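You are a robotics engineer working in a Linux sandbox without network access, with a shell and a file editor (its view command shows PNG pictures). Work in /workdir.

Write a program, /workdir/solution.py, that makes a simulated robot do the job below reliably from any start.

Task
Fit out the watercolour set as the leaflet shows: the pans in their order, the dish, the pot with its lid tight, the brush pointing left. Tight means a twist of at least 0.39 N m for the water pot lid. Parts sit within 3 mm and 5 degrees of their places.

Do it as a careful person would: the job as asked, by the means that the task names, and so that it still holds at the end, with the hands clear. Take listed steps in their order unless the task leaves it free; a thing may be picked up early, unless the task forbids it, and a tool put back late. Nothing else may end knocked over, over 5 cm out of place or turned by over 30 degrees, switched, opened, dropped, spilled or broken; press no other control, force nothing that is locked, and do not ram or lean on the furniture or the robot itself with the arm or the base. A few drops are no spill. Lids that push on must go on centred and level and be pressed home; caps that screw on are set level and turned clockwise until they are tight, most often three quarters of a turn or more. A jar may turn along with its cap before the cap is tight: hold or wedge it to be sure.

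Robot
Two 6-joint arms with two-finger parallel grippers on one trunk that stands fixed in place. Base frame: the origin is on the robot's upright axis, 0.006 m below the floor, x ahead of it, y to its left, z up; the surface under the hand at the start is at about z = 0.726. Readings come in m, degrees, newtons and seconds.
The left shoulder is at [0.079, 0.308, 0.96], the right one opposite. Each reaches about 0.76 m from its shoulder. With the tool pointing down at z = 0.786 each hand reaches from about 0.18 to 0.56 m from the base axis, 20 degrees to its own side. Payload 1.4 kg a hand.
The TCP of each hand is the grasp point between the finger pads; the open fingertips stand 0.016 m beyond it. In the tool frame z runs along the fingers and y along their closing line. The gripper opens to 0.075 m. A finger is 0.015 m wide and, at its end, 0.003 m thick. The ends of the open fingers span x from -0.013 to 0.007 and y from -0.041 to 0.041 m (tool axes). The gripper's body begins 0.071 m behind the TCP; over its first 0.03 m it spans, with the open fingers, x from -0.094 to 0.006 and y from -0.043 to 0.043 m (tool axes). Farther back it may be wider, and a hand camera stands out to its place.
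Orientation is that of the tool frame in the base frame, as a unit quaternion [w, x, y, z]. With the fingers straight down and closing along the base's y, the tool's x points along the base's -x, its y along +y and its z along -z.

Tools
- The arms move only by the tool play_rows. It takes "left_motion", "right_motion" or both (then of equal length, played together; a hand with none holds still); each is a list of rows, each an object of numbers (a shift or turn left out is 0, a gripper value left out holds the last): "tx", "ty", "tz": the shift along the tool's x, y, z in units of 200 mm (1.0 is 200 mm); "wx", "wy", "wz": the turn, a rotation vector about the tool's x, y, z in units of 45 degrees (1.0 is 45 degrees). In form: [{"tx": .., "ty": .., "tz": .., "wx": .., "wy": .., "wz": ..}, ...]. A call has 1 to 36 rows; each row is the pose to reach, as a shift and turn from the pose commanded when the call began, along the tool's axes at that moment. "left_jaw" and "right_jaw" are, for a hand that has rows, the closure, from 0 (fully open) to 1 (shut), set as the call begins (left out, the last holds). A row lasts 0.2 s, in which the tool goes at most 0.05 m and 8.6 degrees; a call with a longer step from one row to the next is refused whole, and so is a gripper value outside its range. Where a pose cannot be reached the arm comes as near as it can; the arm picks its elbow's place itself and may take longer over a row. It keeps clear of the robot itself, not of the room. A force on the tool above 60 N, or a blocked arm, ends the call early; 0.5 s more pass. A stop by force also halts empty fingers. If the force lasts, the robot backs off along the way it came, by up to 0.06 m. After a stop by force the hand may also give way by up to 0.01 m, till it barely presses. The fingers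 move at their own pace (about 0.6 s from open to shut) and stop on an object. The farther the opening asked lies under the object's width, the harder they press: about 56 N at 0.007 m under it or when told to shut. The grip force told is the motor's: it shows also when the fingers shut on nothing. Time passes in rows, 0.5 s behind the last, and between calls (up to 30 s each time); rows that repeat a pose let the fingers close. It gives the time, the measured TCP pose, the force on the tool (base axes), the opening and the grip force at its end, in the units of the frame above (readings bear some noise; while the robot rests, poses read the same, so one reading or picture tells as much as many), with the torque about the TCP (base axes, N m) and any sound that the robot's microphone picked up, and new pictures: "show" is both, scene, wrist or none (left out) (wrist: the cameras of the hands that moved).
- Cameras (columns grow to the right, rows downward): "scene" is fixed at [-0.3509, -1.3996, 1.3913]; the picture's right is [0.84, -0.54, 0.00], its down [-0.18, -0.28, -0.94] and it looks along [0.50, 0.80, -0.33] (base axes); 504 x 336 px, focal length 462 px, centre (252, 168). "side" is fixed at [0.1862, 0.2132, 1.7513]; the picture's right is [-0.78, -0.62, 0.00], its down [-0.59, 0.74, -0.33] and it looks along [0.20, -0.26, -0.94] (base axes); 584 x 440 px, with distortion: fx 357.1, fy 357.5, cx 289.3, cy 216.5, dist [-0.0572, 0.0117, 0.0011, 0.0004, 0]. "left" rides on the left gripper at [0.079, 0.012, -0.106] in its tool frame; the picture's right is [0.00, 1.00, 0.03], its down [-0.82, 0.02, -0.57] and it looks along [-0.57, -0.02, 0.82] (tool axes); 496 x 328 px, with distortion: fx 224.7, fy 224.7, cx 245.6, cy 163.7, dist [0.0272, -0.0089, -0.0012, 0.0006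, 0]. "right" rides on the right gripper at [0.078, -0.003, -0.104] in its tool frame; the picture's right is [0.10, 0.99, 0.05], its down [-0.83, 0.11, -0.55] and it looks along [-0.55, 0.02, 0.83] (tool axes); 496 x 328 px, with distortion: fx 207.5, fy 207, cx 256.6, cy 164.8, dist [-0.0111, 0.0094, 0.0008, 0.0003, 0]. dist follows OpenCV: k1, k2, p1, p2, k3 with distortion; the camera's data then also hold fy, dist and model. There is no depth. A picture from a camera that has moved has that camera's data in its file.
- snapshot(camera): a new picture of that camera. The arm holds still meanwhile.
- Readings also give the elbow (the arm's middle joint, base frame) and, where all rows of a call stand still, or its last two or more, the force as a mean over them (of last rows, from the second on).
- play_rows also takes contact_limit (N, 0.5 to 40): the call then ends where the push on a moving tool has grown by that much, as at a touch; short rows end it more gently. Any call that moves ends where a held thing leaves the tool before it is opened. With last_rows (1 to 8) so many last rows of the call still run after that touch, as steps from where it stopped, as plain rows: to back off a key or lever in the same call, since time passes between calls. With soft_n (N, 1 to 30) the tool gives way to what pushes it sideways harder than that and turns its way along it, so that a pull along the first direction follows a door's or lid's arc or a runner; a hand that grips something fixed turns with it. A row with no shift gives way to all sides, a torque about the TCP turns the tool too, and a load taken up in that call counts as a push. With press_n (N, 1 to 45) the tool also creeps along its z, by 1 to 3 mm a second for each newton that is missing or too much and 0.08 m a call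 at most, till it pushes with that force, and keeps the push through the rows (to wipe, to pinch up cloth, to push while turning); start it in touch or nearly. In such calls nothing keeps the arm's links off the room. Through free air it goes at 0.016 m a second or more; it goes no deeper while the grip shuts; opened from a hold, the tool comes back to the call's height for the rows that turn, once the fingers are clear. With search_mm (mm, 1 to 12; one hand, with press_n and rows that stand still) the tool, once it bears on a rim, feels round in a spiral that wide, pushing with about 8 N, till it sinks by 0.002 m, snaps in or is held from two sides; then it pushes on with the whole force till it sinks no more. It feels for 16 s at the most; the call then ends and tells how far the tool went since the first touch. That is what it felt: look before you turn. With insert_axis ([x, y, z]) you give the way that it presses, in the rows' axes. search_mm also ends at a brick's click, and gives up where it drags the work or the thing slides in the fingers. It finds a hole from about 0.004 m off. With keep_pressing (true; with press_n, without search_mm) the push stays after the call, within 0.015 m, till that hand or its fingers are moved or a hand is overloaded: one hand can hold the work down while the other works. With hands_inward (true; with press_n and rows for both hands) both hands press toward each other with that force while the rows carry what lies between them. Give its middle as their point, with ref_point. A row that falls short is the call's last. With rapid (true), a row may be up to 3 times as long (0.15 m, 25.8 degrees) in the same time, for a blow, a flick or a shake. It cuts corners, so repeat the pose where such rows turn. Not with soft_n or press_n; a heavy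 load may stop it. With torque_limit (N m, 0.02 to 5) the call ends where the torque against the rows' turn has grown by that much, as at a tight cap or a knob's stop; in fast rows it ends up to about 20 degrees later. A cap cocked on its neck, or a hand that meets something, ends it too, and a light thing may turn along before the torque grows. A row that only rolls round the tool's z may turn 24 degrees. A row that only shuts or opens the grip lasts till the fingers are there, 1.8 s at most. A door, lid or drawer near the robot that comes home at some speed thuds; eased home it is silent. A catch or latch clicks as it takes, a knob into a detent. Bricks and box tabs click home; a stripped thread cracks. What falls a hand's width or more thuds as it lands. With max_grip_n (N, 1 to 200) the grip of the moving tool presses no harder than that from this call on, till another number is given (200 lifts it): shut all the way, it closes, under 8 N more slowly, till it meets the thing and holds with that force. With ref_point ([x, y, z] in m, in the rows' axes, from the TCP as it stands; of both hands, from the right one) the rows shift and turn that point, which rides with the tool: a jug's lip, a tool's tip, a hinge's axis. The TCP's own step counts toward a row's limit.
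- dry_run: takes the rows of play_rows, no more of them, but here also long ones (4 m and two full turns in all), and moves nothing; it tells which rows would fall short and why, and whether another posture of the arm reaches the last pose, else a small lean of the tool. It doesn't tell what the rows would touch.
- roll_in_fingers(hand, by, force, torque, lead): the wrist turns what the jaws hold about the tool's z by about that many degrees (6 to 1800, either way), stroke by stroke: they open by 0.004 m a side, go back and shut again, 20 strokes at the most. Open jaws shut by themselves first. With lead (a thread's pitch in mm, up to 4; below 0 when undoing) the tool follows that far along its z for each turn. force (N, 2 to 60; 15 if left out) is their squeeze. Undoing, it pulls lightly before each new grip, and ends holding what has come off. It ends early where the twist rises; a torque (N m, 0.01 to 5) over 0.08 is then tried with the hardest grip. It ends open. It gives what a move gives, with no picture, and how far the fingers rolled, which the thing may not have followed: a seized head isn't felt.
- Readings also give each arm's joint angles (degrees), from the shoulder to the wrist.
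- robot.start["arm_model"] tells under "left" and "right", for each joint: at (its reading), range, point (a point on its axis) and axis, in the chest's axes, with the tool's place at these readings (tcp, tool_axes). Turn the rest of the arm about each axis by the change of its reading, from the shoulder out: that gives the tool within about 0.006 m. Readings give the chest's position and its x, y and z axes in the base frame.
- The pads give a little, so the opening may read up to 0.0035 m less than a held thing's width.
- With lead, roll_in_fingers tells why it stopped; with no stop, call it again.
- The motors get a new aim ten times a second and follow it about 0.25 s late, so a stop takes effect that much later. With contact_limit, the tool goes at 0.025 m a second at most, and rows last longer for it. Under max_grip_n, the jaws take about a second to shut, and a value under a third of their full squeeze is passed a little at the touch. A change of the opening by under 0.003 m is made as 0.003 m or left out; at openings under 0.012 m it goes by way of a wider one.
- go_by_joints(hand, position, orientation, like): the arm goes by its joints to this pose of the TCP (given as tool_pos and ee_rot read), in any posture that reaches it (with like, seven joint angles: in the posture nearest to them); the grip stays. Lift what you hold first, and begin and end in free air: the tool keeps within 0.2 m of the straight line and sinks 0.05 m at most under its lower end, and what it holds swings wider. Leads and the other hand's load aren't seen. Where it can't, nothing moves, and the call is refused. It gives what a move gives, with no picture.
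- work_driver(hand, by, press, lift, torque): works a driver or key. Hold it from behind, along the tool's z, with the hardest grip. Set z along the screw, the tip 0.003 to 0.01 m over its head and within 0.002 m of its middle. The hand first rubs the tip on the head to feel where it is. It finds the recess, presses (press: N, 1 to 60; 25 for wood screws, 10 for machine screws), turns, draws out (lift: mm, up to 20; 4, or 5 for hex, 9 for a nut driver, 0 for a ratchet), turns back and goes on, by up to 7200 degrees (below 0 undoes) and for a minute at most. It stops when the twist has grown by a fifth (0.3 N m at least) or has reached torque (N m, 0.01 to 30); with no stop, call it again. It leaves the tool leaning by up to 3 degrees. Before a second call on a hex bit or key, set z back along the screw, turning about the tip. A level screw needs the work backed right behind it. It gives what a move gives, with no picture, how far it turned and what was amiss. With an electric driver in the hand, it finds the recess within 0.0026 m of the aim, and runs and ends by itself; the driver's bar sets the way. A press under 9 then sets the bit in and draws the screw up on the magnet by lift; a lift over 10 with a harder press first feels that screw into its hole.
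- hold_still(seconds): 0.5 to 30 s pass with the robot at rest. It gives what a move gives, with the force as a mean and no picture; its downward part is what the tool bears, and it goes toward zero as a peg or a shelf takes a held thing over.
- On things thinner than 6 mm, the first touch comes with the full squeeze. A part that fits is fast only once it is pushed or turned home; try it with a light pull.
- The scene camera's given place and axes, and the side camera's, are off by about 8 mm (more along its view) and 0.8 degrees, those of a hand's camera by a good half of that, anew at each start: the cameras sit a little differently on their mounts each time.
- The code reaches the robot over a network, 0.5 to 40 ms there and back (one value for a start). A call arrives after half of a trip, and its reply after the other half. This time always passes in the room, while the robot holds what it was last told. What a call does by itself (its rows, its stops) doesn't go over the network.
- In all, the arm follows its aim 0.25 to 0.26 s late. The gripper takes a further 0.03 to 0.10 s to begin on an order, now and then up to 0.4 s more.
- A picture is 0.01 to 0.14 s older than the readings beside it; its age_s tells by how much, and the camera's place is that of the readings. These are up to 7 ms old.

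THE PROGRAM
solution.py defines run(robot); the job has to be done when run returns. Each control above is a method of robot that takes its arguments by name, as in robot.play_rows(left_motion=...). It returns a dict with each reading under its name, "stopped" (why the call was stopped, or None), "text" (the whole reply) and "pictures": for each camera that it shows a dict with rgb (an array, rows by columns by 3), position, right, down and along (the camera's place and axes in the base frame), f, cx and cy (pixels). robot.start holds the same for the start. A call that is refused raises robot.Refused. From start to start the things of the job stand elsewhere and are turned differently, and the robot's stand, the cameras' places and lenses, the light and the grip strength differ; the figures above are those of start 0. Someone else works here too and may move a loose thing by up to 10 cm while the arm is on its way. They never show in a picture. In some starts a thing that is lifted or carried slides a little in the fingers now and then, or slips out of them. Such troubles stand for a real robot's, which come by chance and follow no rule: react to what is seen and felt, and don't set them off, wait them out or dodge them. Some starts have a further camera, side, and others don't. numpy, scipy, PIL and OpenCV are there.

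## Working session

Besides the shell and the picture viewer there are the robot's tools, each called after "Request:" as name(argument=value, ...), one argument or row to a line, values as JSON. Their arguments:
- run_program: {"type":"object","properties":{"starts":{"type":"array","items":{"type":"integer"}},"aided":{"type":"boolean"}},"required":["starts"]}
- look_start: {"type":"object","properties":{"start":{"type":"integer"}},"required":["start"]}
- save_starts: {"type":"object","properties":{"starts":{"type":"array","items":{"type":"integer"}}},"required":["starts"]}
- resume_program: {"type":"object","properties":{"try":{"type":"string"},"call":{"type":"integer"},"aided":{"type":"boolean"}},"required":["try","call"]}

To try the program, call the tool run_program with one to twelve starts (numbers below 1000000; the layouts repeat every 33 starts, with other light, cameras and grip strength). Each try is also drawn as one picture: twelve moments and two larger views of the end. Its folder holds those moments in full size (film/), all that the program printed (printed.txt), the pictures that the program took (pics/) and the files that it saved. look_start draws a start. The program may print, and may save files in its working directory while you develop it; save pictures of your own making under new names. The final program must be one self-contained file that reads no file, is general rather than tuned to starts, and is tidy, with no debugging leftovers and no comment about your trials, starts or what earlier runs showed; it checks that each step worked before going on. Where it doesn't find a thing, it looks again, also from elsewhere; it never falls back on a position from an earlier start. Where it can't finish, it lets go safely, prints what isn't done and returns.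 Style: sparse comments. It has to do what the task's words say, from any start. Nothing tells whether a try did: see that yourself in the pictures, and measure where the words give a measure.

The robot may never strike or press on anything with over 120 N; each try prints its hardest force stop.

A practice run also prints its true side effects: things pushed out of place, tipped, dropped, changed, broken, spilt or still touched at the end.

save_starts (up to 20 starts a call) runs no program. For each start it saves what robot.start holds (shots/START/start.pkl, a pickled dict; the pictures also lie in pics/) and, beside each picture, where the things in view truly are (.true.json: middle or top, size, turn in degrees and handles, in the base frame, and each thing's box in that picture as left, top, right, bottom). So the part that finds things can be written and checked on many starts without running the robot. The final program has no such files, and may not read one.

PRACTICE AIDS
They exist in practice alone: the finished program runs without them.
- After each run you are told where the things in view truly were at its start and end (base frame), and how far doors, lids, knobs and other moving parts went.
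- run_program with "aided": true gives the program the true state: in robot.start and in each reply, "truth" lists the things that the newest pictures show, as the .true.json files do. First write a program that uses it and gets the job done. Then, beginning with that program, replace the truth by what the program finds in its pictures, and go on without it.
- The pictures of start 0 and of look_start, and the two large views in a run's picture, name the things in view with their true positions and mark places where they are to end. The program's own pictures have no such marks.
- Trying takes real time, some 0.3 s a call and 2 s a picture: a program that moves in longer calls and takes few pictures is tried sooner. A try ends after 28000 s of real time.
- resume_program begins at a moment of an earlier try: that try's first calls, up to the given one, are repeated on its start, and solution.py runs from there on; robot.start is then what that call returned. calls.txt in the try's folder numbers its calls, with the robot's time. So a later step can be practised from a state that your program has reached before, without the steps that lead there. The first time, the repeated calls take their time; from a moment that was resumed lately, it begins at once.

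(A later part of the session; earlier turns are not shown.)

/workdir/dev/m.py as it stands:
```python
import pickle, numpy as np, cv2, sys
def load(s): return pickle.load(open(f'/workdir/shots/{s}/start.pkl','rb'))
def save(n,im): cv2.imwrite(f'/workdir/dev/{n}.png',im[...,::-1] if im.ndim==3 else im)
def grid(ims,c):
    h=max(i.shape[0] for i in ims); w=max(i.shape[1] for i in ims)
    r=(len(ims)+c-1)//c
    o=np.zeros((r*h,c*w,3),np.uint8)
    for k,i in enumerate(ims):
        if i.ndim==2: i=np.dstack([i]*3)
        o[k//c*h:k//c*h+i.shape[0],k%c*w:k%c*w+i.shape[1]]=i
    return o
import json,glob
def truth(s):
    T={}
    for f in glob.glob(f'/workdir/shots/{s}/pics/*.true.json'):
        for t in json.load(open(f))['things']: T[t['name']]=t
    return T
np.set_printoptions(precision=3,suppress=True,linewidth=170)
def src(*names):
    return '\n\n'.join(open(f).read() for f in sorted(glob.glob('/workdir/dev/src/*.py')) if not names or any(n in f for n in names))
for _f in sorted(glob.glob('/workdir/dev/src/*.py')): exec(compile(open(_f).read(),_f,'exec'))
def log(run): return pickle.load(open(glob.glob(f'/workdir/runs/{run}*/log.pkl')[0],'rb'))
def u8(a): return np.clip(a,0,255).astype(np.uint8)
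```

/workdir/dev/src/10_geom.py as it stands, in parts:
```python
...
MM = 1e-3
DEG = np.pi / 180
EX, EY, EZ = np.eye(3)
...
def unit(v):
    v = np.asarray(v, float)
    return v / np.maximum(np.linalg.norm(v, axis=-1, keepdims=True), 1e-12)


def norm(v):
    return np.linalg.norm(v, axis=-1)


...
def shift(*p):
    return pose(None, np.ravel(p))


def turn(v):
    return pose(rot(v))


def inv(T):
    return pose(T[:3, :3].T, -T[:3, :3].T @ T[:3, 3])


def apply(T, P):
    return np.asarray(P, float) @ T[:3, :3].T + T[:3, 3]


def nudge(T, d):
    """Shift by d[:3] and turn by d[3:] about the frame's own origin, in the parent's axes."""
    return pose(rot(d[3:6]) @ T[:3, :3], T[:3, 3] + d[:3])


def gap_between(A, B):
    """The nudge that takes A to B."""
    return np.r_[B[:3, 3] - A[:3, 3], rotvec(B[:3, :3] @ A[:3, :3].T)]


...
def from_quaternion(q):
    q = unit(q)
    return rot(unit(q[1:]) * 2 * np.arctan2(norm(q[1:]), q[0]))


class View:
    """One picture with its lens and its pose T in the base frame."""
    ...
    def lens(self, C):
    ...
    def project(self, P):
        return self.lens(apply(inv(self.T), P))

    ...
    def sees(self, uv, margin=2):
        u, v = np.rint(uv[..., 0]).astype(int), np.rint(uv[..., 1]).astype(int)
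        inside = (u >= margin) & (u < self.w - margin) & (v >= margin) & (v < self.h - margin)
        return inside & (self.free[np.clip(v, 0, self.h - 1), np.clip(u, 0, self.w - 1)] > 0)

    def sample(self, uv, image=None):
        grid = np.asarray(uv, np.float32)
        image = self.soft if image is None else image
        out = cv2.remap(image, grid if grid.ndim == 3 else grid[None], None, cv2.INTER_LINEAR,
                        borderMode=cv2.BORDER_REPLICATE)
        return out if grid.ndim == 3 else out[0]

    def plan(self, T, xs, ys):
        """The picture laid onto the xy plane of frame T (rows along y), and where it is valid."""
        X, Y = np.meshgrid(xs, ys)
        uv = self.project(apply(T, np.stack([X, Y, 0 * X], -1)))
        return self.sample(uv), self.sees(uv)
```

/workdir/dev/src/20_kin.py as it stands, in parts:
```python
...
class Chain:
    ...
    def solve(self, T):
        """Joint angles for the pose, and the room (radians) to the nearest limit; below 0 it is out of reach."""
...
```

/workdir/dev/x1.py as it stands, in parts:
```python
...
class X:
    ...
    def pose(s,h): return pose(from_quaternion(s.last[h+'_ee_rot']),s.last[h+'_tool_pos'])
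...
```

Request:
run_program(
  starts=[3,5,8,9],
  aided=true,
)

```text
start 3: the program ran to its end; ended at 104 s after 133 calls; force stops 0; side effects: none; picture: runs/005_start3/film.png
truly, at the start (base frame, m): walnut paint holder middle [0.447, -0.086, 0.745], turned -180.0 degrees; yellow paint pan middle [0.632, 0.231, 0.735], turned 78.0 degrees; orange paint pan middle [0.502, 0.294, 0.726], turned 90.0 degrees; red paint pan middle [0.716, 0.198, 0.735], turned 64.0 degrees; purple paint pan middle [0.672, 0.065, 0.735], turned -131.0 degrees; blue paint pan middle [0.579, 0.158, 0.735], turned 107.0 degrees; green paint pan middle [0.514, 0.097, 0.735], turned 118.0 degrees; brown paint pan middle [0.508, 0.166, 0.735], turned -122.0 degrees; black paint pan middle [0.589, 0.106, 0.735], turned -137.0 degrees; mixing dish middle [0.404, -0.247, 0.736], turned 113.0 degrees; water pot middle [0.398, -0.365, 0.751], turned -120.0 degrees; red paint brush middle [0.594, -0.312, 0.743], turned -104.0 degrees; water pot lid middle [0.511, -0.32, 0.734], turned 129.0 degrees; watercolour work board middle [0.551, -0.075, 0.731], turned -104.0 degrees; watercolour leaflet middle [0.775, -0.177, 0.851], turned -105.0 degrees; small blue t-shirt middle [0.513, -0.55, 0.754], its own corners (two of the hem, then the upper outer ends) [[0.447, -0.533, 0.721], [0.502, -0.546, 0.721], [0.519, -0.648, 0.721], [0.476, -0.456, 0.725]], the middle of its top edge [0.601, -0.577, 0.721], 21% lying open
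truly, at the end (base frame, m): walnut paint holder middle [0.447, -0.086, 0.745], turned -180.0 degrees; yellow paint pan middle [0.632, 0.231, 0.735], turned 78.0 degrees; orange paint pan middle [0.502, 0.294, 0.726], turned 90.0 degrees; red paint pan middle [0.716, 0.198, 0.735], turned 64.0 degrees; purple paint pan middle [0.672, 0.065, 0.735], turned -131.0 degrees; blue paint pan middle [0.581, 0.157, 0.735], turned 107.0 degrees; green paint pan middle [0.514, 0.097, 0.735], turned 118.0 degrees; brown paint pan middle [0.508, 0.166, 0.735], turned -122.0 degrees; black paint pan middle [0.589, 0.106, 0.735], turned -137.0 degrees; mixing dish middle [0.404, -0.247, 0.736], turned 113.0 degrees; water pot middle [0.398, -0.365, 0.751], turned -120.0 degrees; red paint brush middle [0.594, -0.312, 0.743], turned -104.0 degrees; water pot lid middle [0.511, -0.32, 0.734], turned 129.0 degrees; small blue t-shirt middle [0.513, -0.55, 0.754], its own corners (two of the hem, then the upper outer ends) [[0.447, -0.533, 0.721], [0.502, -0.546, 0.721], [0.519, -0.648, 0.721], [0.476, -0.456, 0.725]], the middle of its top edge [0.601, -0.577, 0.721], 21% lying open; watercolour work board middle [0.551, -0.075, 0.731], turned -104.0 degrees

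start 5: the program ran to its end; ended at 108 s after 131 calls; force stops 0; side effects: none; picture: runs/005_start5/film.png
truly, at the start (base frame, m): walnut paint holder middle [0.466, 0.124, 0.744], turned -82.0 degrees; yellow paint pan middle [0.552, 0.53, 0.726], turned -13.0 degrees; orange paint pan middle [0.188, 0.36, 0.726], turned -161.0 degrees; red paint pan middle [0.541, 0.347, 0.734], turned -142.0 degrees; purple paint pan middle [0.304, 0.268, 0.726], turned -140.0 degrees; blue paint pan middle [0.456, 0.394, 0.734], turned 125.0 degrees; green paint pan middle [0.474, 0.313, 0.734], turned -20.0 degrees; brown paint pan middle [0.321, 0.406, 0.726], turned -169.0 degrees; black paint pan middle [0.537, 0.427, 0.734], turned -120.0 degrees; mixing dish middle [0.407, -0.073, 0.736], turned 120.0 degrees; water pot middle [0.441, -0.16, 0.751], turned -3.0 degrees; red paint brush middle [0.621, -0.05, 0.742], turned 97.0 degrees; water pot lid middle [0.534, -0.103, 0.733], turned 109.0 degrees; watercolour work board middle [0.497, 0.156, 0.73], turned -83.0 degrees
truly, at the end (base frame, m): walnut paint holder middle [0.466, 0.123, 0.744], turned -82.0 degrees; yellow paint pan middle [0.552, 0.53, 0.726], turned -13.0 degrees; orange paint pan middle [0.188, 0.36, 0.726], turned -161.0 degrees; red paint pan middle [0.541, 0.347, 0.734], turned -142.0 degrees; purple paint pan middle [0.304, 0.268, 0.726], turned -140.0 degrees; blue paint pan middle [0.456, 0.394, 0.734], turned 125.0 degrees; green paint pan middle [0.474, 0.313, 0.734], turned -20.0 degrees; brown paint pan middle [0.321, 0.406, 0.726], turned -169.0 degrees; black paint pan middle [0.537, 0.427, 0.734], turned -120.0 degrees; mixing dish middle [0.407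, -0.073, 0.736], turned 120.0 degrees; water pot middle [0.441, -0.16, 0.751], turned -3.0 degrees; red paint brush middle [0.621, -0.05, 0.742], turned 97.0 degrees; water pot lid middle [0.534, -0.103, 0.733], turned 109.0 degrees; watercolour work board middle [0.497, 0.156, 0.73], turned -83.0 degrees; small blue t-shirt middle [0.63, -0.301, 0.753], its own corners (two of the hem, then the upper outer ends) [[0.562, -0.309, 0.72], [0.618, -0.302, 0.72], [0.671, -0.391, 0.72], [0.562, -0.227, 0.724]], the middle of its top edge [0.722, -0.295, 0.72], 21% lying open; orange tea towel middle [0.713, 0.478, 0.743], its own corners [[0.713, 0.446, 0.72], [0.697, 0.508, 0.72], [0.687, 0.5, 0.742], [0.738, 0.457, 0.72]], 23% lying open

start 8: the program ran to its end; ended at 103 s after 133 calls; force stops 0; side effects: none; picture: runs/005_start8/film.png
truly, at the start (base frame, m): walnut paint holder middle [0.404, -0.146, 0.753], turned 178.0 degrees; yellow paint pan middle [0.421, 0.217, 0.743], turned 13.0 degrees; orange paint pan middle [0.385, 0.166, 0.743], turned -84.0 degrees; red paint pan middle [0.491, 0.237, 0.743], turned -61.0 degrees; purple paint pan middle [0.487, 0.151, 0.743], turned 79.0 degrees; blue paint pan middle [0.566, 0.104, 0.743], turned 68.0 degrees; green paint pan middle [0.375, 0.065, 0.743], turned 57.0 degrees; brown paint pan middle [0.469, 0.103, 0.743], turned 59.0 degrees; black paint pan middle [0.57, 0.17, 0.743], turned 73.0 degrees; mixing dish middle [0.385, -0.308, 0.744], turned -127.0 degrees; water pot middle [0.35, -0.38, 0.76], turned -59.0 degrees; red paint brush middle [0.583, -0.322, 0.751], turned -91.0 degrees; water pot lid middle [0.457, -0.344, 0.742], turned 60.0 degrees; watercolour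 work board middle [0.483, -0.086, 0.738], turned -91.0 degrees; watercolour leaflet middle [0.737, -0.161, 0.854], turned -93.0 degrees
truly, at the end (base frame, m): walnut paint holder middle [0.404, -0.146, 0.753], turned 178.0 degrees; yellow paint pan middle [0.421, 0.217, 0.743], turned 13.0 degrees; orange paint pan middle [0.385, 0.166, 0.743], turned -84.0 degrees; red paint pan middle [0.491, 0.237, 0.743], turned -61.0 degrees; purple paint pan middle [0.487, 0.151, 0.743], turned 79.0 degrees; blue paint pan middle [0.566, 0.104, 0.743], turned 68.0 degrees; green paint pan middle [0.375, 0.065, 0.743], turned 57.0 degrees; brown paint pan middle [0.469, 0.103, 0.743], turned 59.0 degrees; black paint pan middle [0.57, 0.17, 0.743], turned 73.0 degrees; mixing dish middle [0.385, -0.308, 0.744], turned -127.0 degrees; water pot middle [0.35, -0.38, 0.76], turned -59.0 degrees; red paint brush middle [0.583, -0.322, 0.751], turned -91.0 degrees; water pot lid middle [0.457, -0.344, 0.742], turned 60.0 degrees; small blue t-shirt middle [0.541, -0.56, 0.761], its own corners (two of the hem, then the upper outer ends) [[0.473, -0.555, 0.728], [0.529, -0.559, 0.728], [0.565, -0.656, 0.727], [0.488, -0.475, 0.732]], the middle of its top edge [0.633, -0.571, 0.728], 21% lying open; watercolour work board middle [0.483, -0.086, 0.738], turned -91.0 degrees

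start 9: the program ran to its end; ended at 105 s after 133 calls; force stops 0; side effects: none; picture: runs/005_start9/film.png
truly, at the start (base frame, m): walnut paint holder middle [0.51, -0.08, 0.754], turned 71.0 degrees; yellow paint pan middle [0.621, 0.319, 0.735], turned -138.0 degrees; orange paint pan middle [0.502, 0.348, 0.735], turned -12.0 degrees; red paint pan middle [0.598, 0.189, 0.744], turned -31.0 degrees; purple paint pan middle [0.389, 0.171, 0.735], turned -109.0 degrees; blue paint pan middle [0.574, 0.139, 0.744], turned -109.0 degrees; green paint pan middle [0.664, 0.211, 0.744], turned 82.0 degrees; brown paint pan middle [0.328, 0.226, 0.735], turned 88.0 degrees; black paint pan middle [0.65, 0.133, 0.744], turned -94.0 degrees; mixing dish middle [0.4, -0.227, 0.746], turned 115.0 degrees; water pot middle [0.387, -0.387, 0.752], turned -86.0 degrees; red paint brush middle [0.589, -0.284, 0.752], turned 77.0 degrees; water pot lid middle [0.468, -0.298, 0.743], turned -77.0 degrees; watercolour work board middle [0.543, -0.041, 0.74], turned -103.0 degrees
truly, at the end (base frame, m): walnut paint holder middle [0.51, -0.08, 0.754], turned 71.0 degrees; yellow paint pan middle [0.621, 0.319, 0.735], turned -138.0 degrees; orange paint pan middle [0.502, 0.348, 0.735], turned -12.0 degrees; red paint pan middle [0.598, 0.189, 0.744], turned -31.0 degrees; purple paint pan middle [0.389, 0.171, 0.735], turned -109.0 degrees; blue paint pan middle [0.574, 0.139, 0.744], turned -109.0 degrees; green paint pan middle [0.664, 0.211, 0.744], turned 82.0 degrees; brown paint pan middle [0.328, 0.226, 0.735], turned 88.0 degrees; black paint pan middle [0.65, 0.133, 0.744], turned -94.0 degrees; mixing dish middle [0.4, -0.227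, 0.746], turned 115.0 degrees; water pot middle [0.387, -0.387, 0.752], turned -86.0 degrees; red paint brush middle [0.589, -0.284, 0.752], turned 77.0 degrees; water pot lid middle [0.468, -0.298, 0.743], turned -77.0 degrees; small blue t-shirt middle [0.509, -0.516, 0.763], its own corners (two of the hem, then the upper outer ends) [[0.443, -0.5, 0.73], [0.497, -0.513, 0.729], [0.516, -0.614, 0.729], [0.471, -0.423, 0.734]], the middle of its top edge [0.597, -0.543, 0.73], 21% lying open; watercolour work board middle [0.543, -0.041, 0.74], turned -103.0 degrees
```

```bash
cd /workdir/dev; cat >> m.py <<'E'
def readT(r,h): return pose(from_quaternion(r[h+'_ee_rot']),r[h+'_tool_pos'])
def zoom(im,c,half,k,marks=(),gain=1.0):
    hx,hy=(half,half) if np.isscalar(half) else half
    M=np.array([[k,0,(hx-c[0])*k],[0,k,(hy-c[1])*k]],float)
    o=u8(cv2.warpAffine(im,M,(int(2*hx*k),int(2*hy*k)),flags=cv2.INTER_CUBIC)*gain)
    for uv,col in marks:
        for p in np.reshape(uv,(-1,2)):
            if np.abs(p).max()<5000: cv2.circle(o,tuple(np.rint((M@np.r_[p,1])*16).astype(int).tolist()),18,col,-1,cv2.LINE_AA,4)
    return o
def label(im,t):
    cv2.putText(im,str(t),(3,14),0,0.5,(0,0,0),3); cv2.putText(im,str(t),(3,14),0,0.5,(255,255,0),1); return im
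E
python3 -c "
from m import *
o=[];o2=[]
for s in (3,5,8,9):
    L=log('005_start%d'%s)
    for r in L[1:]:
        if r['tag']=='jaw':
            h=r['hand']; v=View(r['pictures'][h]); v.T=inv(readT(r,h))@v.T; g=r[h+'_finger_gap']/2
            if g>0.03: print(s,h,v.T[:3,3]*1000,v.T[:3,2],v.f,v.w,v.h)
            P=np.array([[x,y*g,z] for y in(-1,1) for x,z in((0,0),(0,0.016))])
            if s in(3,8) : o.append(zoom(v.rgb,v.project(np.zeros(3)),(80,40),3,[(v.project(P),(255,0,0))],1.3))
            if 0.015<g<0.03 and s in (3,8): o2.append(zoom(v.rgb,(248,220),(160,108),3,[],1.8))
save('a',grid(o,4));save('b',grid(o2,2))
"
```

```text
3 left [  85.402    2.052 -104.262] [-0.552 -0.083  0.83 ] [203.7 203.2] 496 328
3 right [  77.87    -8.524 -103.595] [-0.547  0.033  0.837] [185.6 185.8] 496 328
5 left [  80.197   12.602 -105.085] [-0.662 -0.131  0.738] [209.9 210.6] 496 328
5 right [  81.533   -8.02  -101.667] [-0.676  0.051  0.735] [190.5 190.6] 496 328
8 left [  79.415    9.138 -102.236] [-0.599 -0.025  0.801] [186. 186.] 496 328
8 right [  81.478  -12.847 -106.56 ] [-0.564  0.096  0.82 ] [179.6 179.2] 496 328
9 left [  75.118    1.447 -102.402] [-0.575 -0.125  0.809] [210.2 210. ] 496 328
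9 right [  83.711  -11.99  -101.643] [-0.67   0.087  0.737] [229.5 230.1] 496 328
```

View /workdir/dev/a.png

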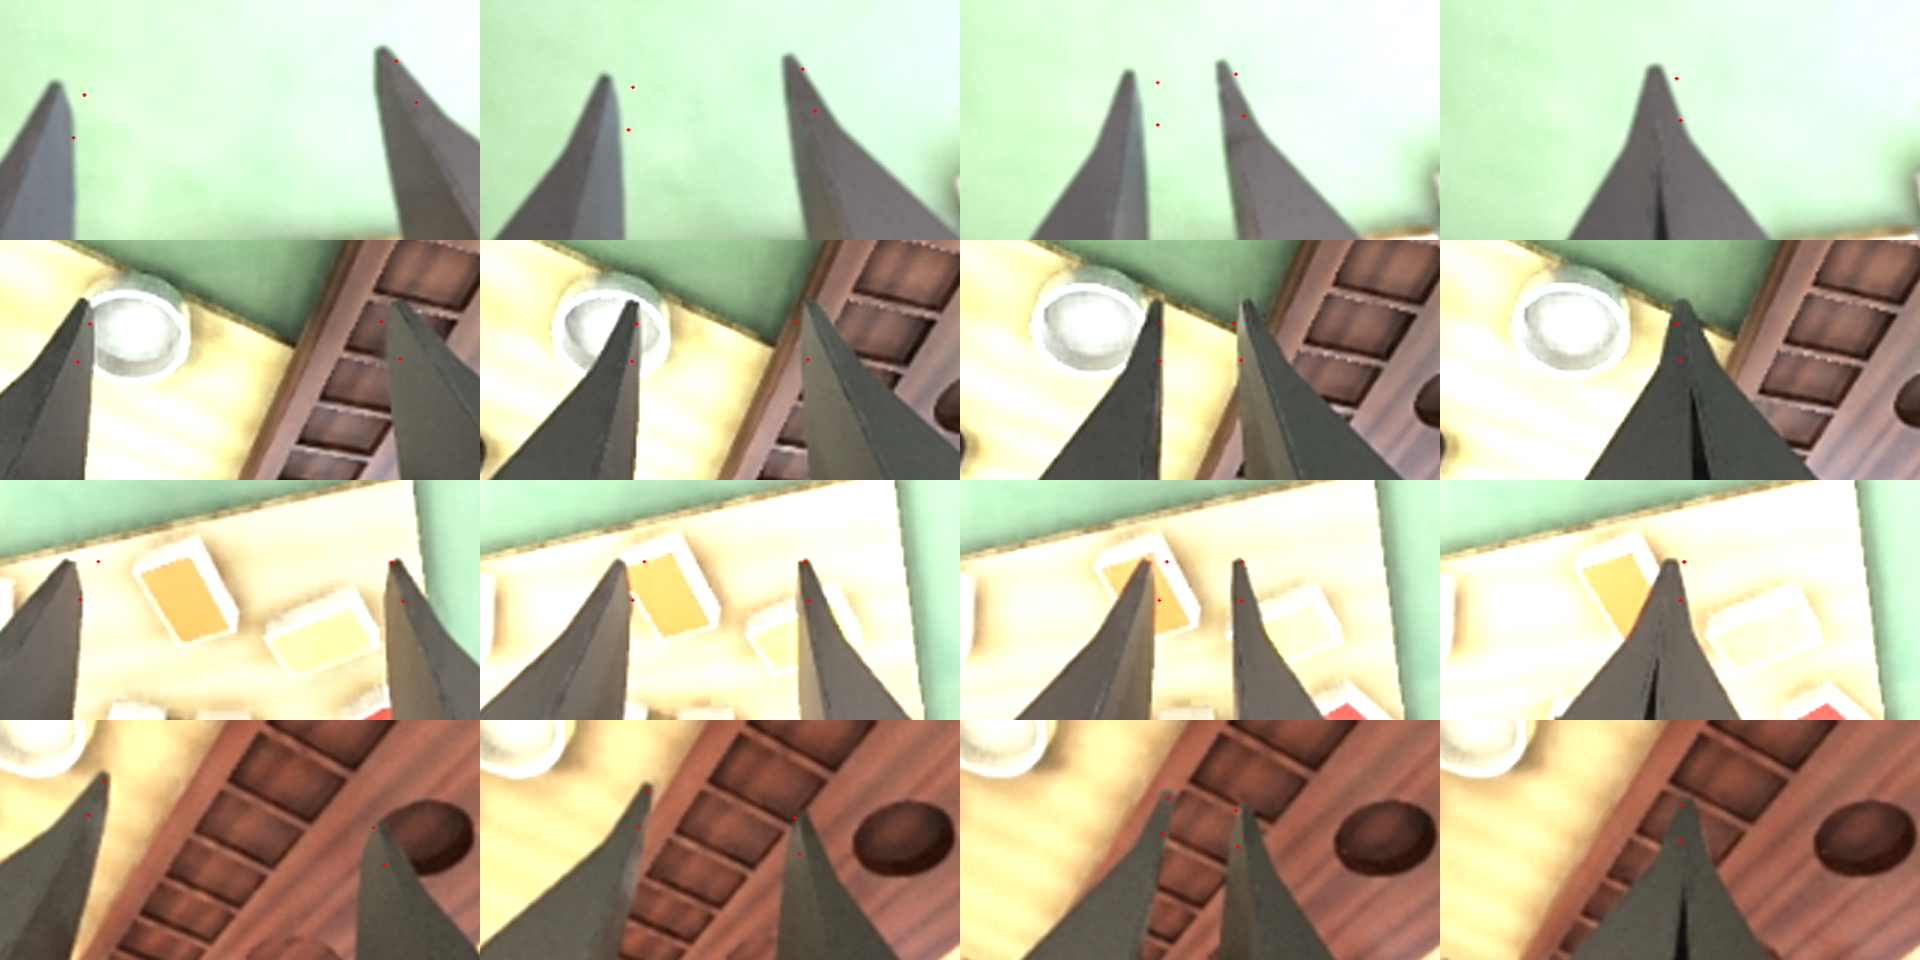

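View /workdir/dev/b.png

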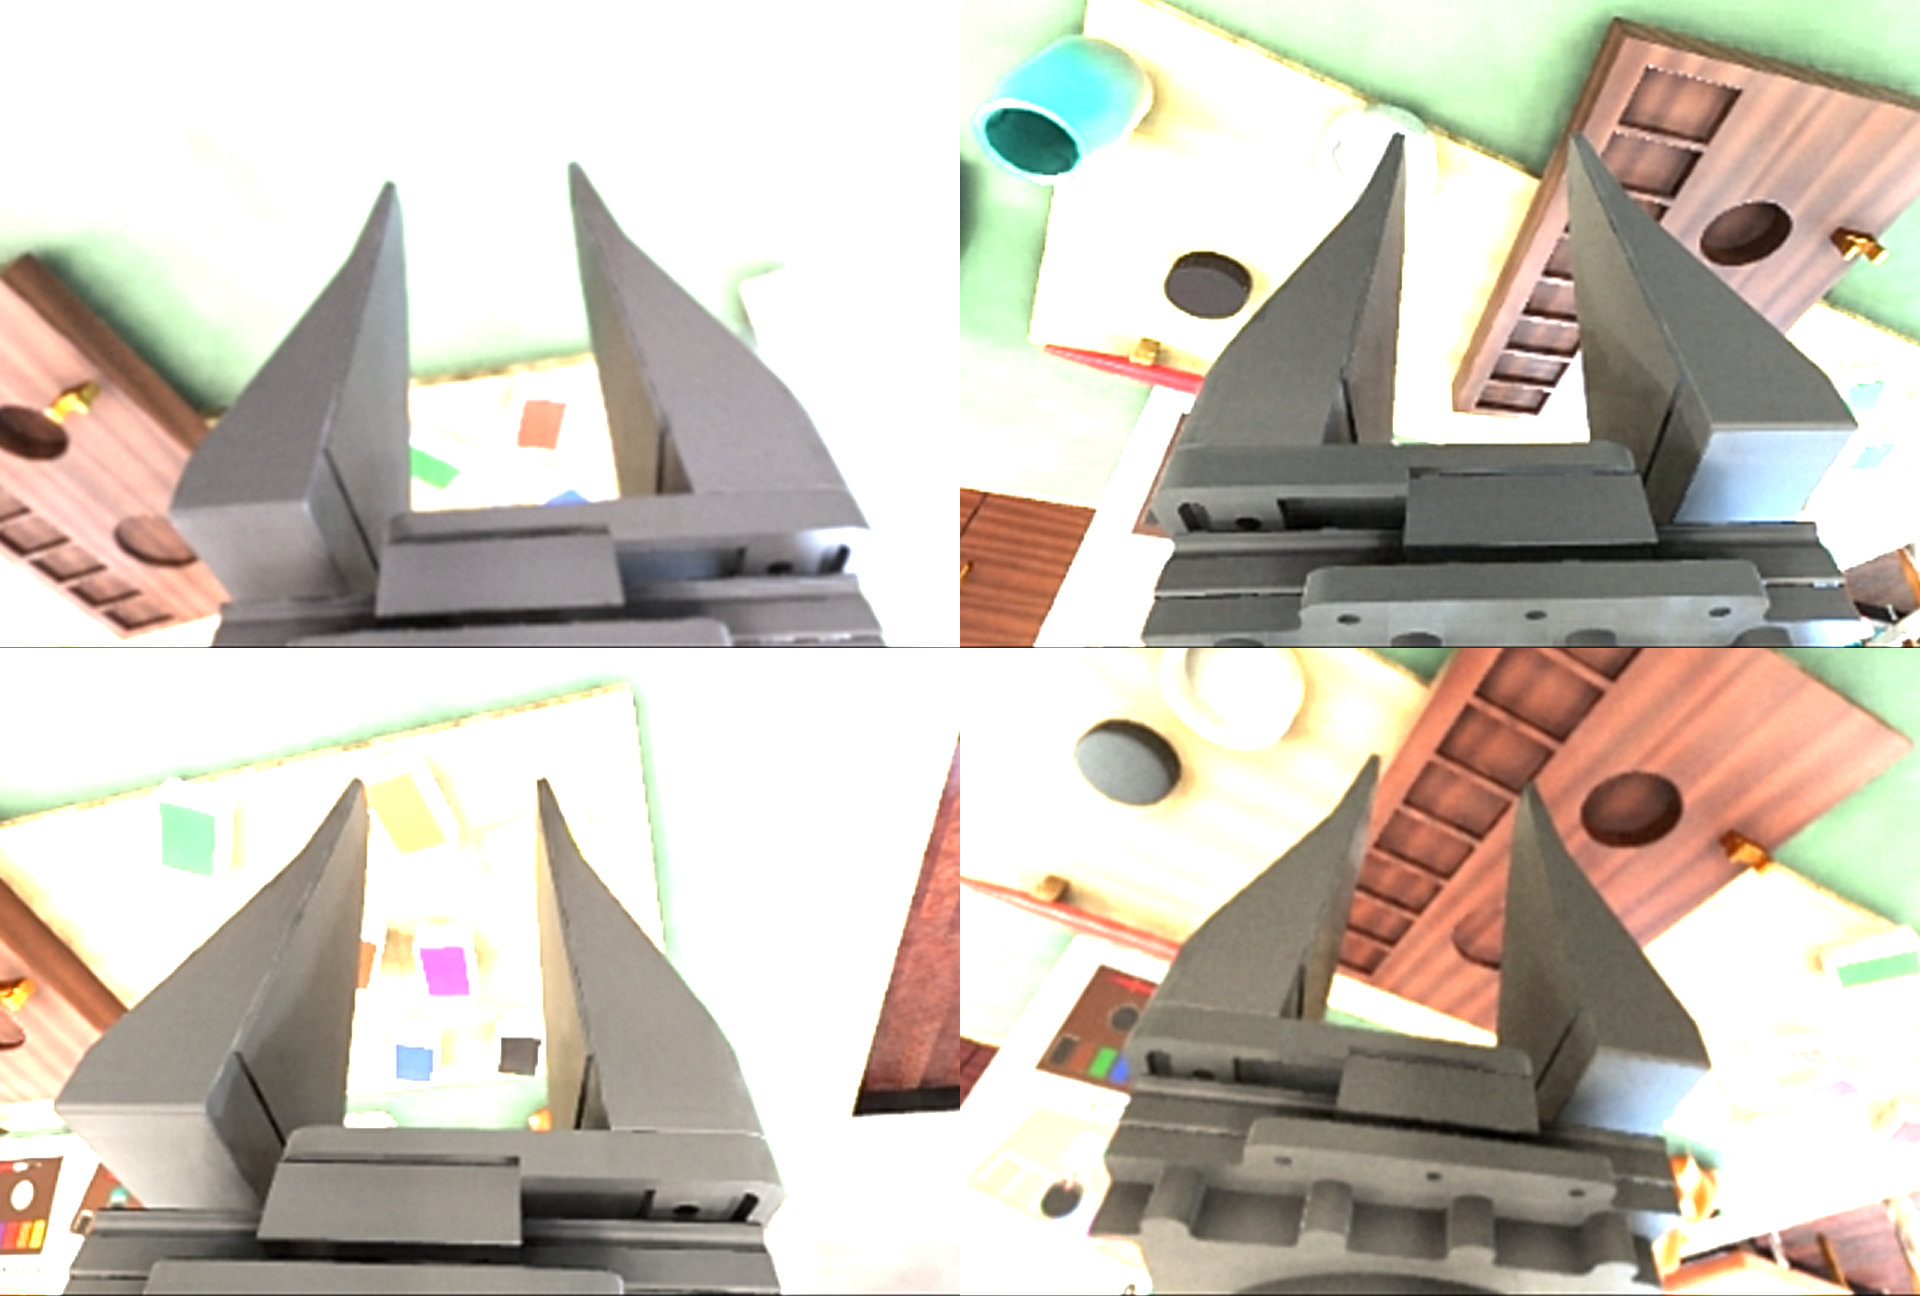

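```bash
cd /workdir/dev; cat >> m.py <<'E'
def gridlines(im,xs,ys,step=0.01):
    for a,ax in ((xs,0),(ys,1)):
        for g in np.arange(np.ceil(min(a)/step),np.floor(max(a)/step)+1)*step:
            i=int(np.argmin(abs(a-g)))
            if ax==0: im[::4,i]=(255,0,0); cv2.putText(im,'%d'%round(g*1000),(i+1,10),0,0.35,(0,0,255))
            else: im[i,::4]=(255,0,0); cv2.putText(im,'%d'%round(g*1000),(1,i-1),0,0.35,(0,0,255))
    return im
E
python3 -c "
from m import *
L=log('005_start8')
r=[r for r in L[1:] if r['tag']=='jaw'][0]
h=r['hand']; v=View(r['pictures'][h]); v.T=shift(-0.003,0.003,0)@inv(readT(r,h))@v.T; g=r[h+'_finger_gap']/2
o=[]
zs=np.arange(-0.08,0.03,0.0002)
xs=np.arange(0.02,0.09,0.0002)
o.append(gridlines(u8(1.4*v.plan(pose(np.column_stack([EY,EZ,EX]),(0.005,0,0)),xs,zs)[0]),xs,zs))
xs=np.arange(-0.08,0.02,0.0002)
o.append(gridlines(u8(1.4*v.plan(pose(np.column_stack([EX,EZ,-EY]),(0,-g,0)),xs,zs)[0]),xs,zs))
st=load(2); v=View(st['pictures']['scene']); v.T=inv(readT(st,'left'))@v.T; print(v.T[:3,3])
zs=np.arange(-0.2,0.04,0.00044);xs=np.arange(-0.14,0.16,0.00044)
o.append(gridlines(u8(1.6*v.plan(pose(np.column_stack([EX,EZ,-EY]),(0,g,0)),xs,zs)[0]),xs,zs,0.02))
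save('a',np.hstack([i[:545] for i in o]))
"
```

```text
[-0.002  0.438 -0.111]
```

View /workdir/dev/a.png

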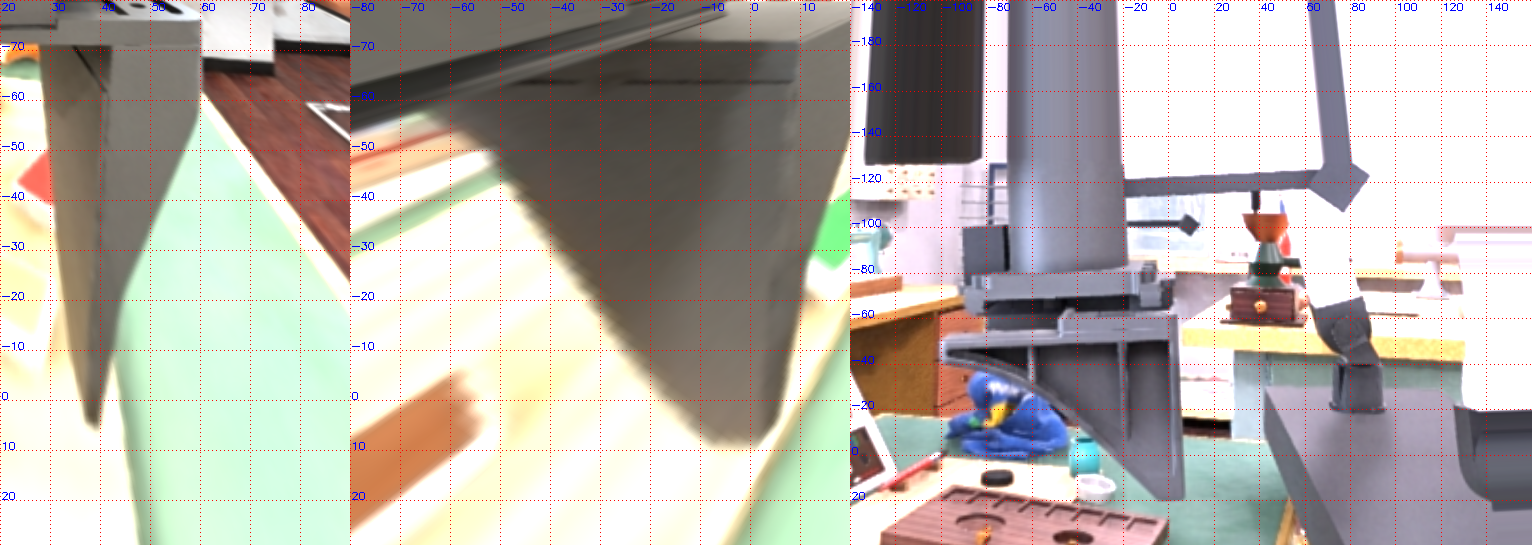

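```bash
cd /workdir/dev; cat > src/30_edges.py <<'E'
# ---------------------------------------------------------------- edge fitting
# An edge model has one row per sample: point, tangent, direction to the inner side,
# the change of colour on going inward (zero: any), and a label.

DARKER, LIGHTER, ANY = -np.ones(3) / 3, np.ones(3) / 3, np.zeros(3)


def edges(points, tangent, inward, change, label=0):
    out = np.zeros((len(points), 13))
    out[:, :3], out[:, 3:6], out[:, 6:9], out[:, 9:12], out[:, 12] = points, tangent, inward, change, label
    return out


def line(a, b, inward, change, step, label=0, trim=0.0):
    a, b = np.asarray(a, float), np.asarray(b, float)
    along, length = unit(b - a), norm(b - a) - 2 * trim
    n = max(1, int(round(length / step)))
    return edges(a + np.outer(trim + (np.arange(n) + 0.5) / n * length, along), along, inward, change, label)


def ring(centre, radius, change, n=36, label=0):
    a = np.arange(n) * 2 * np.pi / n
    out = np.column_stack([np.cos(a), np.sin(a), 0 * a])
    return edges(np.asarray(centre) + radius * out, np.cross(EZ, out), -out, change, label)


def rectangle(centre, hx, hy, change, step, label=0, trim=0.0):
    corners = np.asarray(centre) + np.array([[hx, hy, 0], [-hx, hy, 0], [-hx, -hy, 0], [hx, -hy, 0]])
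    return np.vstack([line(corners[i], corners[(i + 1) % 4], inward, change, step, label, trim)
                      for i, inward in enumerate((-EY, EX, EY, -EX))])


def facing(model, eye):
    """How squarely an upright outer wall at each sample faces the eye (below 0: away from it)."""
    return -np.sum(model[:, 6:9] * unit(eye - model[:, :3]), 1)


def scaled(model, k):
    model = np.vstack(model) if isinstance(model, list) else model.copy()
    model[:, :3] *= k
    return model


def drawn(view, model, T):
    """Where the samples fall in the picture, their normals there, and which can be seen."""
    C = inv(view.T) @ T
    P = apply(C, model[:, :3])
    uv = view.lens(P)
    along = unit(view.lens(P + 1e-4 * model[:, 3:6] @ C[:3, :3].T) - uv)
    inward = view.lens(P + 1e-4 * model[:, 6:9] @ C[:3, :3].T) - uv
    normal = along[:, ::-1] * [1, -1]
    normal *= np.where(np.sum(normal * inward, 1) < 0, -1, 1)[:, None]
    return uv, normal, view.sees(uv, 3) & (P[:, 2] > 0.03)


def find_edges(view, model, T, reach):
    """For each sample the offset (pixels) to the likeliest edge along its normal, and that edge's strength."""
    uv, normal, seen = drawn(view, model, T)
    steps = np.arange(-np.ceil(2 * reach) - 2, np.ceil(2 * reach) + 3) / 2
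    grid = uv[:, None] + steps[:, None] * normal[:, None]
    side = normal[:, None, ::-1] * [1, -1]
    colour = sum(view.sample(grid + k * side) for k in (-1, 0, 1)) / 3
    change, steps = colour[:, 2:] - colour[:, :-2], steps[1:-1]
    response = np.where(model[:, 9:12].any(1)[:, None], np.einsum("nkc,nc->nk", change, model[:, 9:12]),
                        norm(change) / 1.7)
    response /= colour.mean((1, 2))[:, None] + 30
    left, mid, right = response[:, :-2], response[:, 1:-1], response[:, 2:]
    peaks = np.where((mid >= left) & (mid > right), np.maximum(mid, 0), 0)
    k = np.argmax(peaks * np.exp(-0.5 * (steps[1:-1] / (0.7 * reach)) ** 2), 1)
    i = np.arange(len(k))
    bend = np.minimum(left[i, k] - 2 * mid[i, k] + right[i, k], -1e-6)
    offset = steps[1:-1][k] + np.clip(0.25 * (left[i, k] - right[i, k]) / bend, -0.5, 0.5)
    return uv, normal, offset, peaks[i, k] * seen, seen


def sweep(view, model, T, moves):
    """How well the model matches the picture when shifted by each of the moves."""
    uv, normal, seen = drawn(view, model, T)
    near = (np.abs(uv - view.c) < [view.w * 0.62, view.h * 0.62]).all(1)
    near &= np.cumsum(near) % max(1, near.sum() // 130) == 0
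    if near.sum() < 5:
        return np.zeros(len(moves))
    model, normal = model[near], normal[near]
    if not hasattr(view, "slopes"):
        soft = cv2.GaussianBlur(view.soft, (0, 0), 0.8)
        level = cv2.blur(soft.mean(2), (7, 7))[..., None] + 30
        view.slopes = [cv2.Sobel(soft, cv2.CV_32F, *d) / 8 / level for d in ((1, 0), (0, 1))]
    uv = view.project(apply(T, model[:, :3])[None] + moves[:, None])
    change = sum(view.sample(uv, view.slopes[k]) * normal[:, k, None].astype(np.float32) for k in (0, 1))
    response = np.where(model[:, 9:12].any(1), np.einsum("mnc,nc->mn", change, model[:, 9:12]), norm(change) / 2.5)
    return (np.tanh(response / 0.06) * view.sees(uv)).mean(1)


class Fit:
    def __init__(self, T, support, count, data=None):
        self.T, self.support, self.count, self.data = T, support, count, data


def fit_pose(view, shape, T, sigma, search=0.0, turns=(0,), lifts=(0,), prior=None, reaches=(3, 2, 1.5)):
    """Fit shape(eye), an edge model, to the picture; sigma tells how far its pose may lie from the prior."""
    prior = T if prior is None else prior
    model_at = lambda T: shape(apply(inv(T), view.T[:3, 3]))
    if search:
        model = model_at(T)
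        seen = drawn(view, model, T)[2]
        middle = apply(T, model[seen, :3].mean(0)) if seen.any() else T[:3, 3]
        sight = middle - view.T[:3, 3]
        step = max(1.5 * norm(sight) / view.f[0], search / 16)
        span = np.arange(-np.ceil(search / step), np.ceil(search / step) + 1) * step
        moves = np.array([(x, y, 0) for x in span for y in span if np.hypot(x, y) <= search + step / 2])
        moves = np.vstack([moves + unit(sight) * lift for lift in lifts])
        best = -np.inf
        for start in [shift(middle) @ turn(EZ * a) @ shift(-middle) @ T for a in turns]:
            score = sweep(view, model_at(start), start, moves) - 0.02 * (norm(moves) / search) ** 2
            if score.max() > best:
                best, T = score.max(), shift(moves[score.argmax()]) @ start
    weight_prior = 1 / np.asarray(sigma, float) ** 2
    for reach in reaches:
        model = model_at(T)
        uv, normal, offset, strength, seen = find_edges(view, model, T, reach)
        good = strength > 0.012
        if good.sum() < 8:
            return Fit(T, 0.0, 0)
        P, normal, target = model[good, :3], normal[good], (uv + offset[:, None] * normal)[good]
        trust = np.minimum(strength[good] / 0.07, 1.0)
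        for _ in range(4):
            W = apply(T, P)
            now = view.project(W)
            error = np.sum((target - now) * normal, 1)
            J = np.column_stack([np.sum((view.project(W + 1e-5 * e) - now) * normal, 1) for e in np.eye(3)]) / 1e-5
            J = np.hstack([J, np.cross(W - T[:3, 3], J)])
            w = trust / (1 + (error / (0.35 * reach)) ** 2) / 0.6 ** 2
            d = np.linalg.solve(J.T @ (J * w[:, None]) + np.diag(weight_prior),
                                J.T @ (w * error) - weight_prior * gap_between(prior, T))
            T = nudge(T, d)
        error = error - J @ d
    agree = (np.abs(error) < 0.9) & (trust > 0.3)
    return Fit(T, agree.sum() / max(seen.sum(), 1), int(agree.sum()), (model[good], normal, target, error, trust))
E
cat > fingerfit.py <<'E'
from m import *
ZO=np.array([16,10,0,-8,-14,-25,-38.]); 
def finger(par,g):
    w=par[:7]; out=[]
    back=np.array([[6.3,16],[par[7],16],[par[8],12],[par[9],0],[par[10],-14],[par[11],-28]])
    for sg in(-1,1):
        o=np.column_stack([6.3+0*ZO+par[12]*(16-ZO)/50,sg*(g+w),ZO]); b=np.column_stack([back[:,0],0*back[:,0]+sg*g,back[:,1]])
        for i in range(6): out.append(line(o[i],o[i+1],-sg*EY,DARKER,norm(o[i]-o[i+1])/5))
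        for i in range(5): out.append(line(b[i],b[i+1],sg*EY,DARKER,norm(b[i]-b[i+1])/4))
        t=(o[0]+b[0])/2; out.append(edges([t]*4,EY,-EZ,DARKER))
    return scaled(out,MM)
par=np.array([1.5,3,5.5,8,10,15,20,-6,-10,-20,-32,-45.,0])
cams=[]
for run in ('005_start3','005_start5','005_start8','005_start9'):
    L=log(run)
    for h in('left','right'):
        rs=[r for r in L[1:] if r['hand']==h]
        op=[r for r in rs if r[h+'_finger_gap']>0.074]
        pic=dict(op[0]['pictures'][h]); pic['rgb']=u8(np.mean([r['pictures'][h]['rgb'] for r in op if r['tag']!='holder'],0))
        M=inv(readT(op[0],h))@View(pic).T
        v=View(pic); v.T=M; g=op[0][h+'_finger_gap']*500
        mv=np.array(list(itertools.product(*[np.arange(-10,11)*MM]*3)))
        T=shift(mv[sweep(v,finger(par,g),np.eye(4),mv).argmax()])
        vs=[(v,g)]
        for r in rs:
            if r['tag']=='jaw' and h=='left':
                u=View(r['pictures'][h]); u.T=M; vs.append((u,r[h+'_finger_gap']*500))
        cams.append([vs,np.r_[T[:3,3],0,0,0]])
U=np.array([MM]*3+[DEG]*3)
for reach in(5,4,3,2,2):
    D=[]
    for k,(vs,d) in enumerate(cams):
        for v,g in vs:
            m=finger(par,g)
            uv,n,o,st,seen=find_edges(v,m,nudge(np.eye(4),d),reach)
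            ok=st>0.03
            if g<25: ok&=abs(abs(m[:,1])-g*MM)>1e-5
            D.append((k,v,g,ok,n,uv+o[:,None]*n))
    def res(x):
        p=x[:13]; ds=x[13:].reshape(-1,6)*U; o=[]; cache={}
        for k,v,g,ok,n,t in D:
            if g not in cache: cache[g]=finger(p,g)
            o.append(np.sum((v.project(apply(nudge(np.eye(4),ds[k]),cache[g][:,:3]))-t)*n,1)[ok])
        e=np.concatenate(o); e=e/np.sqrt(1+abs(e)/0.5)
        return np.r_[e,(ds/U/[4,4,4,.4,.4,.4]).ravel()*0.7,p[12]]
    r=least_squares(res,np.r_[par,np.ravel([c[1]/U for c in cams])],max_nfev=6)
    par=r.x[:13]
    for c,d in zip(cams,r.x[13:].reshape(-1,6)): c[1]=d*U
    print(par,np.std(r.fun))
o=[]
for vs,d in cams:
    v,g=vs[0]; print(gap_between(v.T,inv(nudge(np.eye(4),d))@v.T)/U)
    o.append(zoom(v.rgb,v.project(np.array([0,0,-0.01])),(118,55),4,[(v.project(apply(nudge(np.eye(4),d),finger(par,g)[:,:3])),(255,0,0))]))
save('a',grid(o[:4],2))
E
python3 fingerfit.py
```

```text
[  2.149   3.277   4.824   6.021   8.199  12.61   18.101  -5.902 -10.062 -19.992 -27.742 -36.731   0.52 ] 0.3248817329349039
[  2.272   3.398   5.109   6.288   7.916  12.45   17.594  -5.492  -9.56  -19.757 -28.397 -37.484   0.88 ] 0.30125418593385617
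[  2.294   3.4     5.087   6.244   7.798  12.291  17.397  -5.387  -9.377 -19.667 -28.171 -37.356   1.076] 0.2915629715587122
[  2.304   3.401   5.067   6.227   7.756  12.24   17.314  -5.374  -9.378 -19.66  -28.222 -37.348   1.145] 0.27878374575990855
[  2.3     3.4     5.066   6.228   7.754  12.239  17.325  -5.399  -9.372 -19.644 -28.207 -37.353   1.14 ] 0.27799616344714045
[ 1.515  3.458 -0.426  0.135  0.305 -0.249]
[-1.495 -0.457  1.203  0.456 -0.062 -0.37 ]
[ 4.937  3.14  -3.816  0.031 -0.297  0.064]
[-0.043 -1.688  2.034  0.173  0.048 -0.158]
[-0.945  2.579  7.525 -0.087  0.303 -0.006]
[ 4.65  -1.35  -2.215  0.32   0.093 -0.28 ]
[ 0.081 -2.543 -0.589 -0.264 -0.405  0.062]
[-0.89  -2.645 -1.969  0.203  0.171 -0.004]
```

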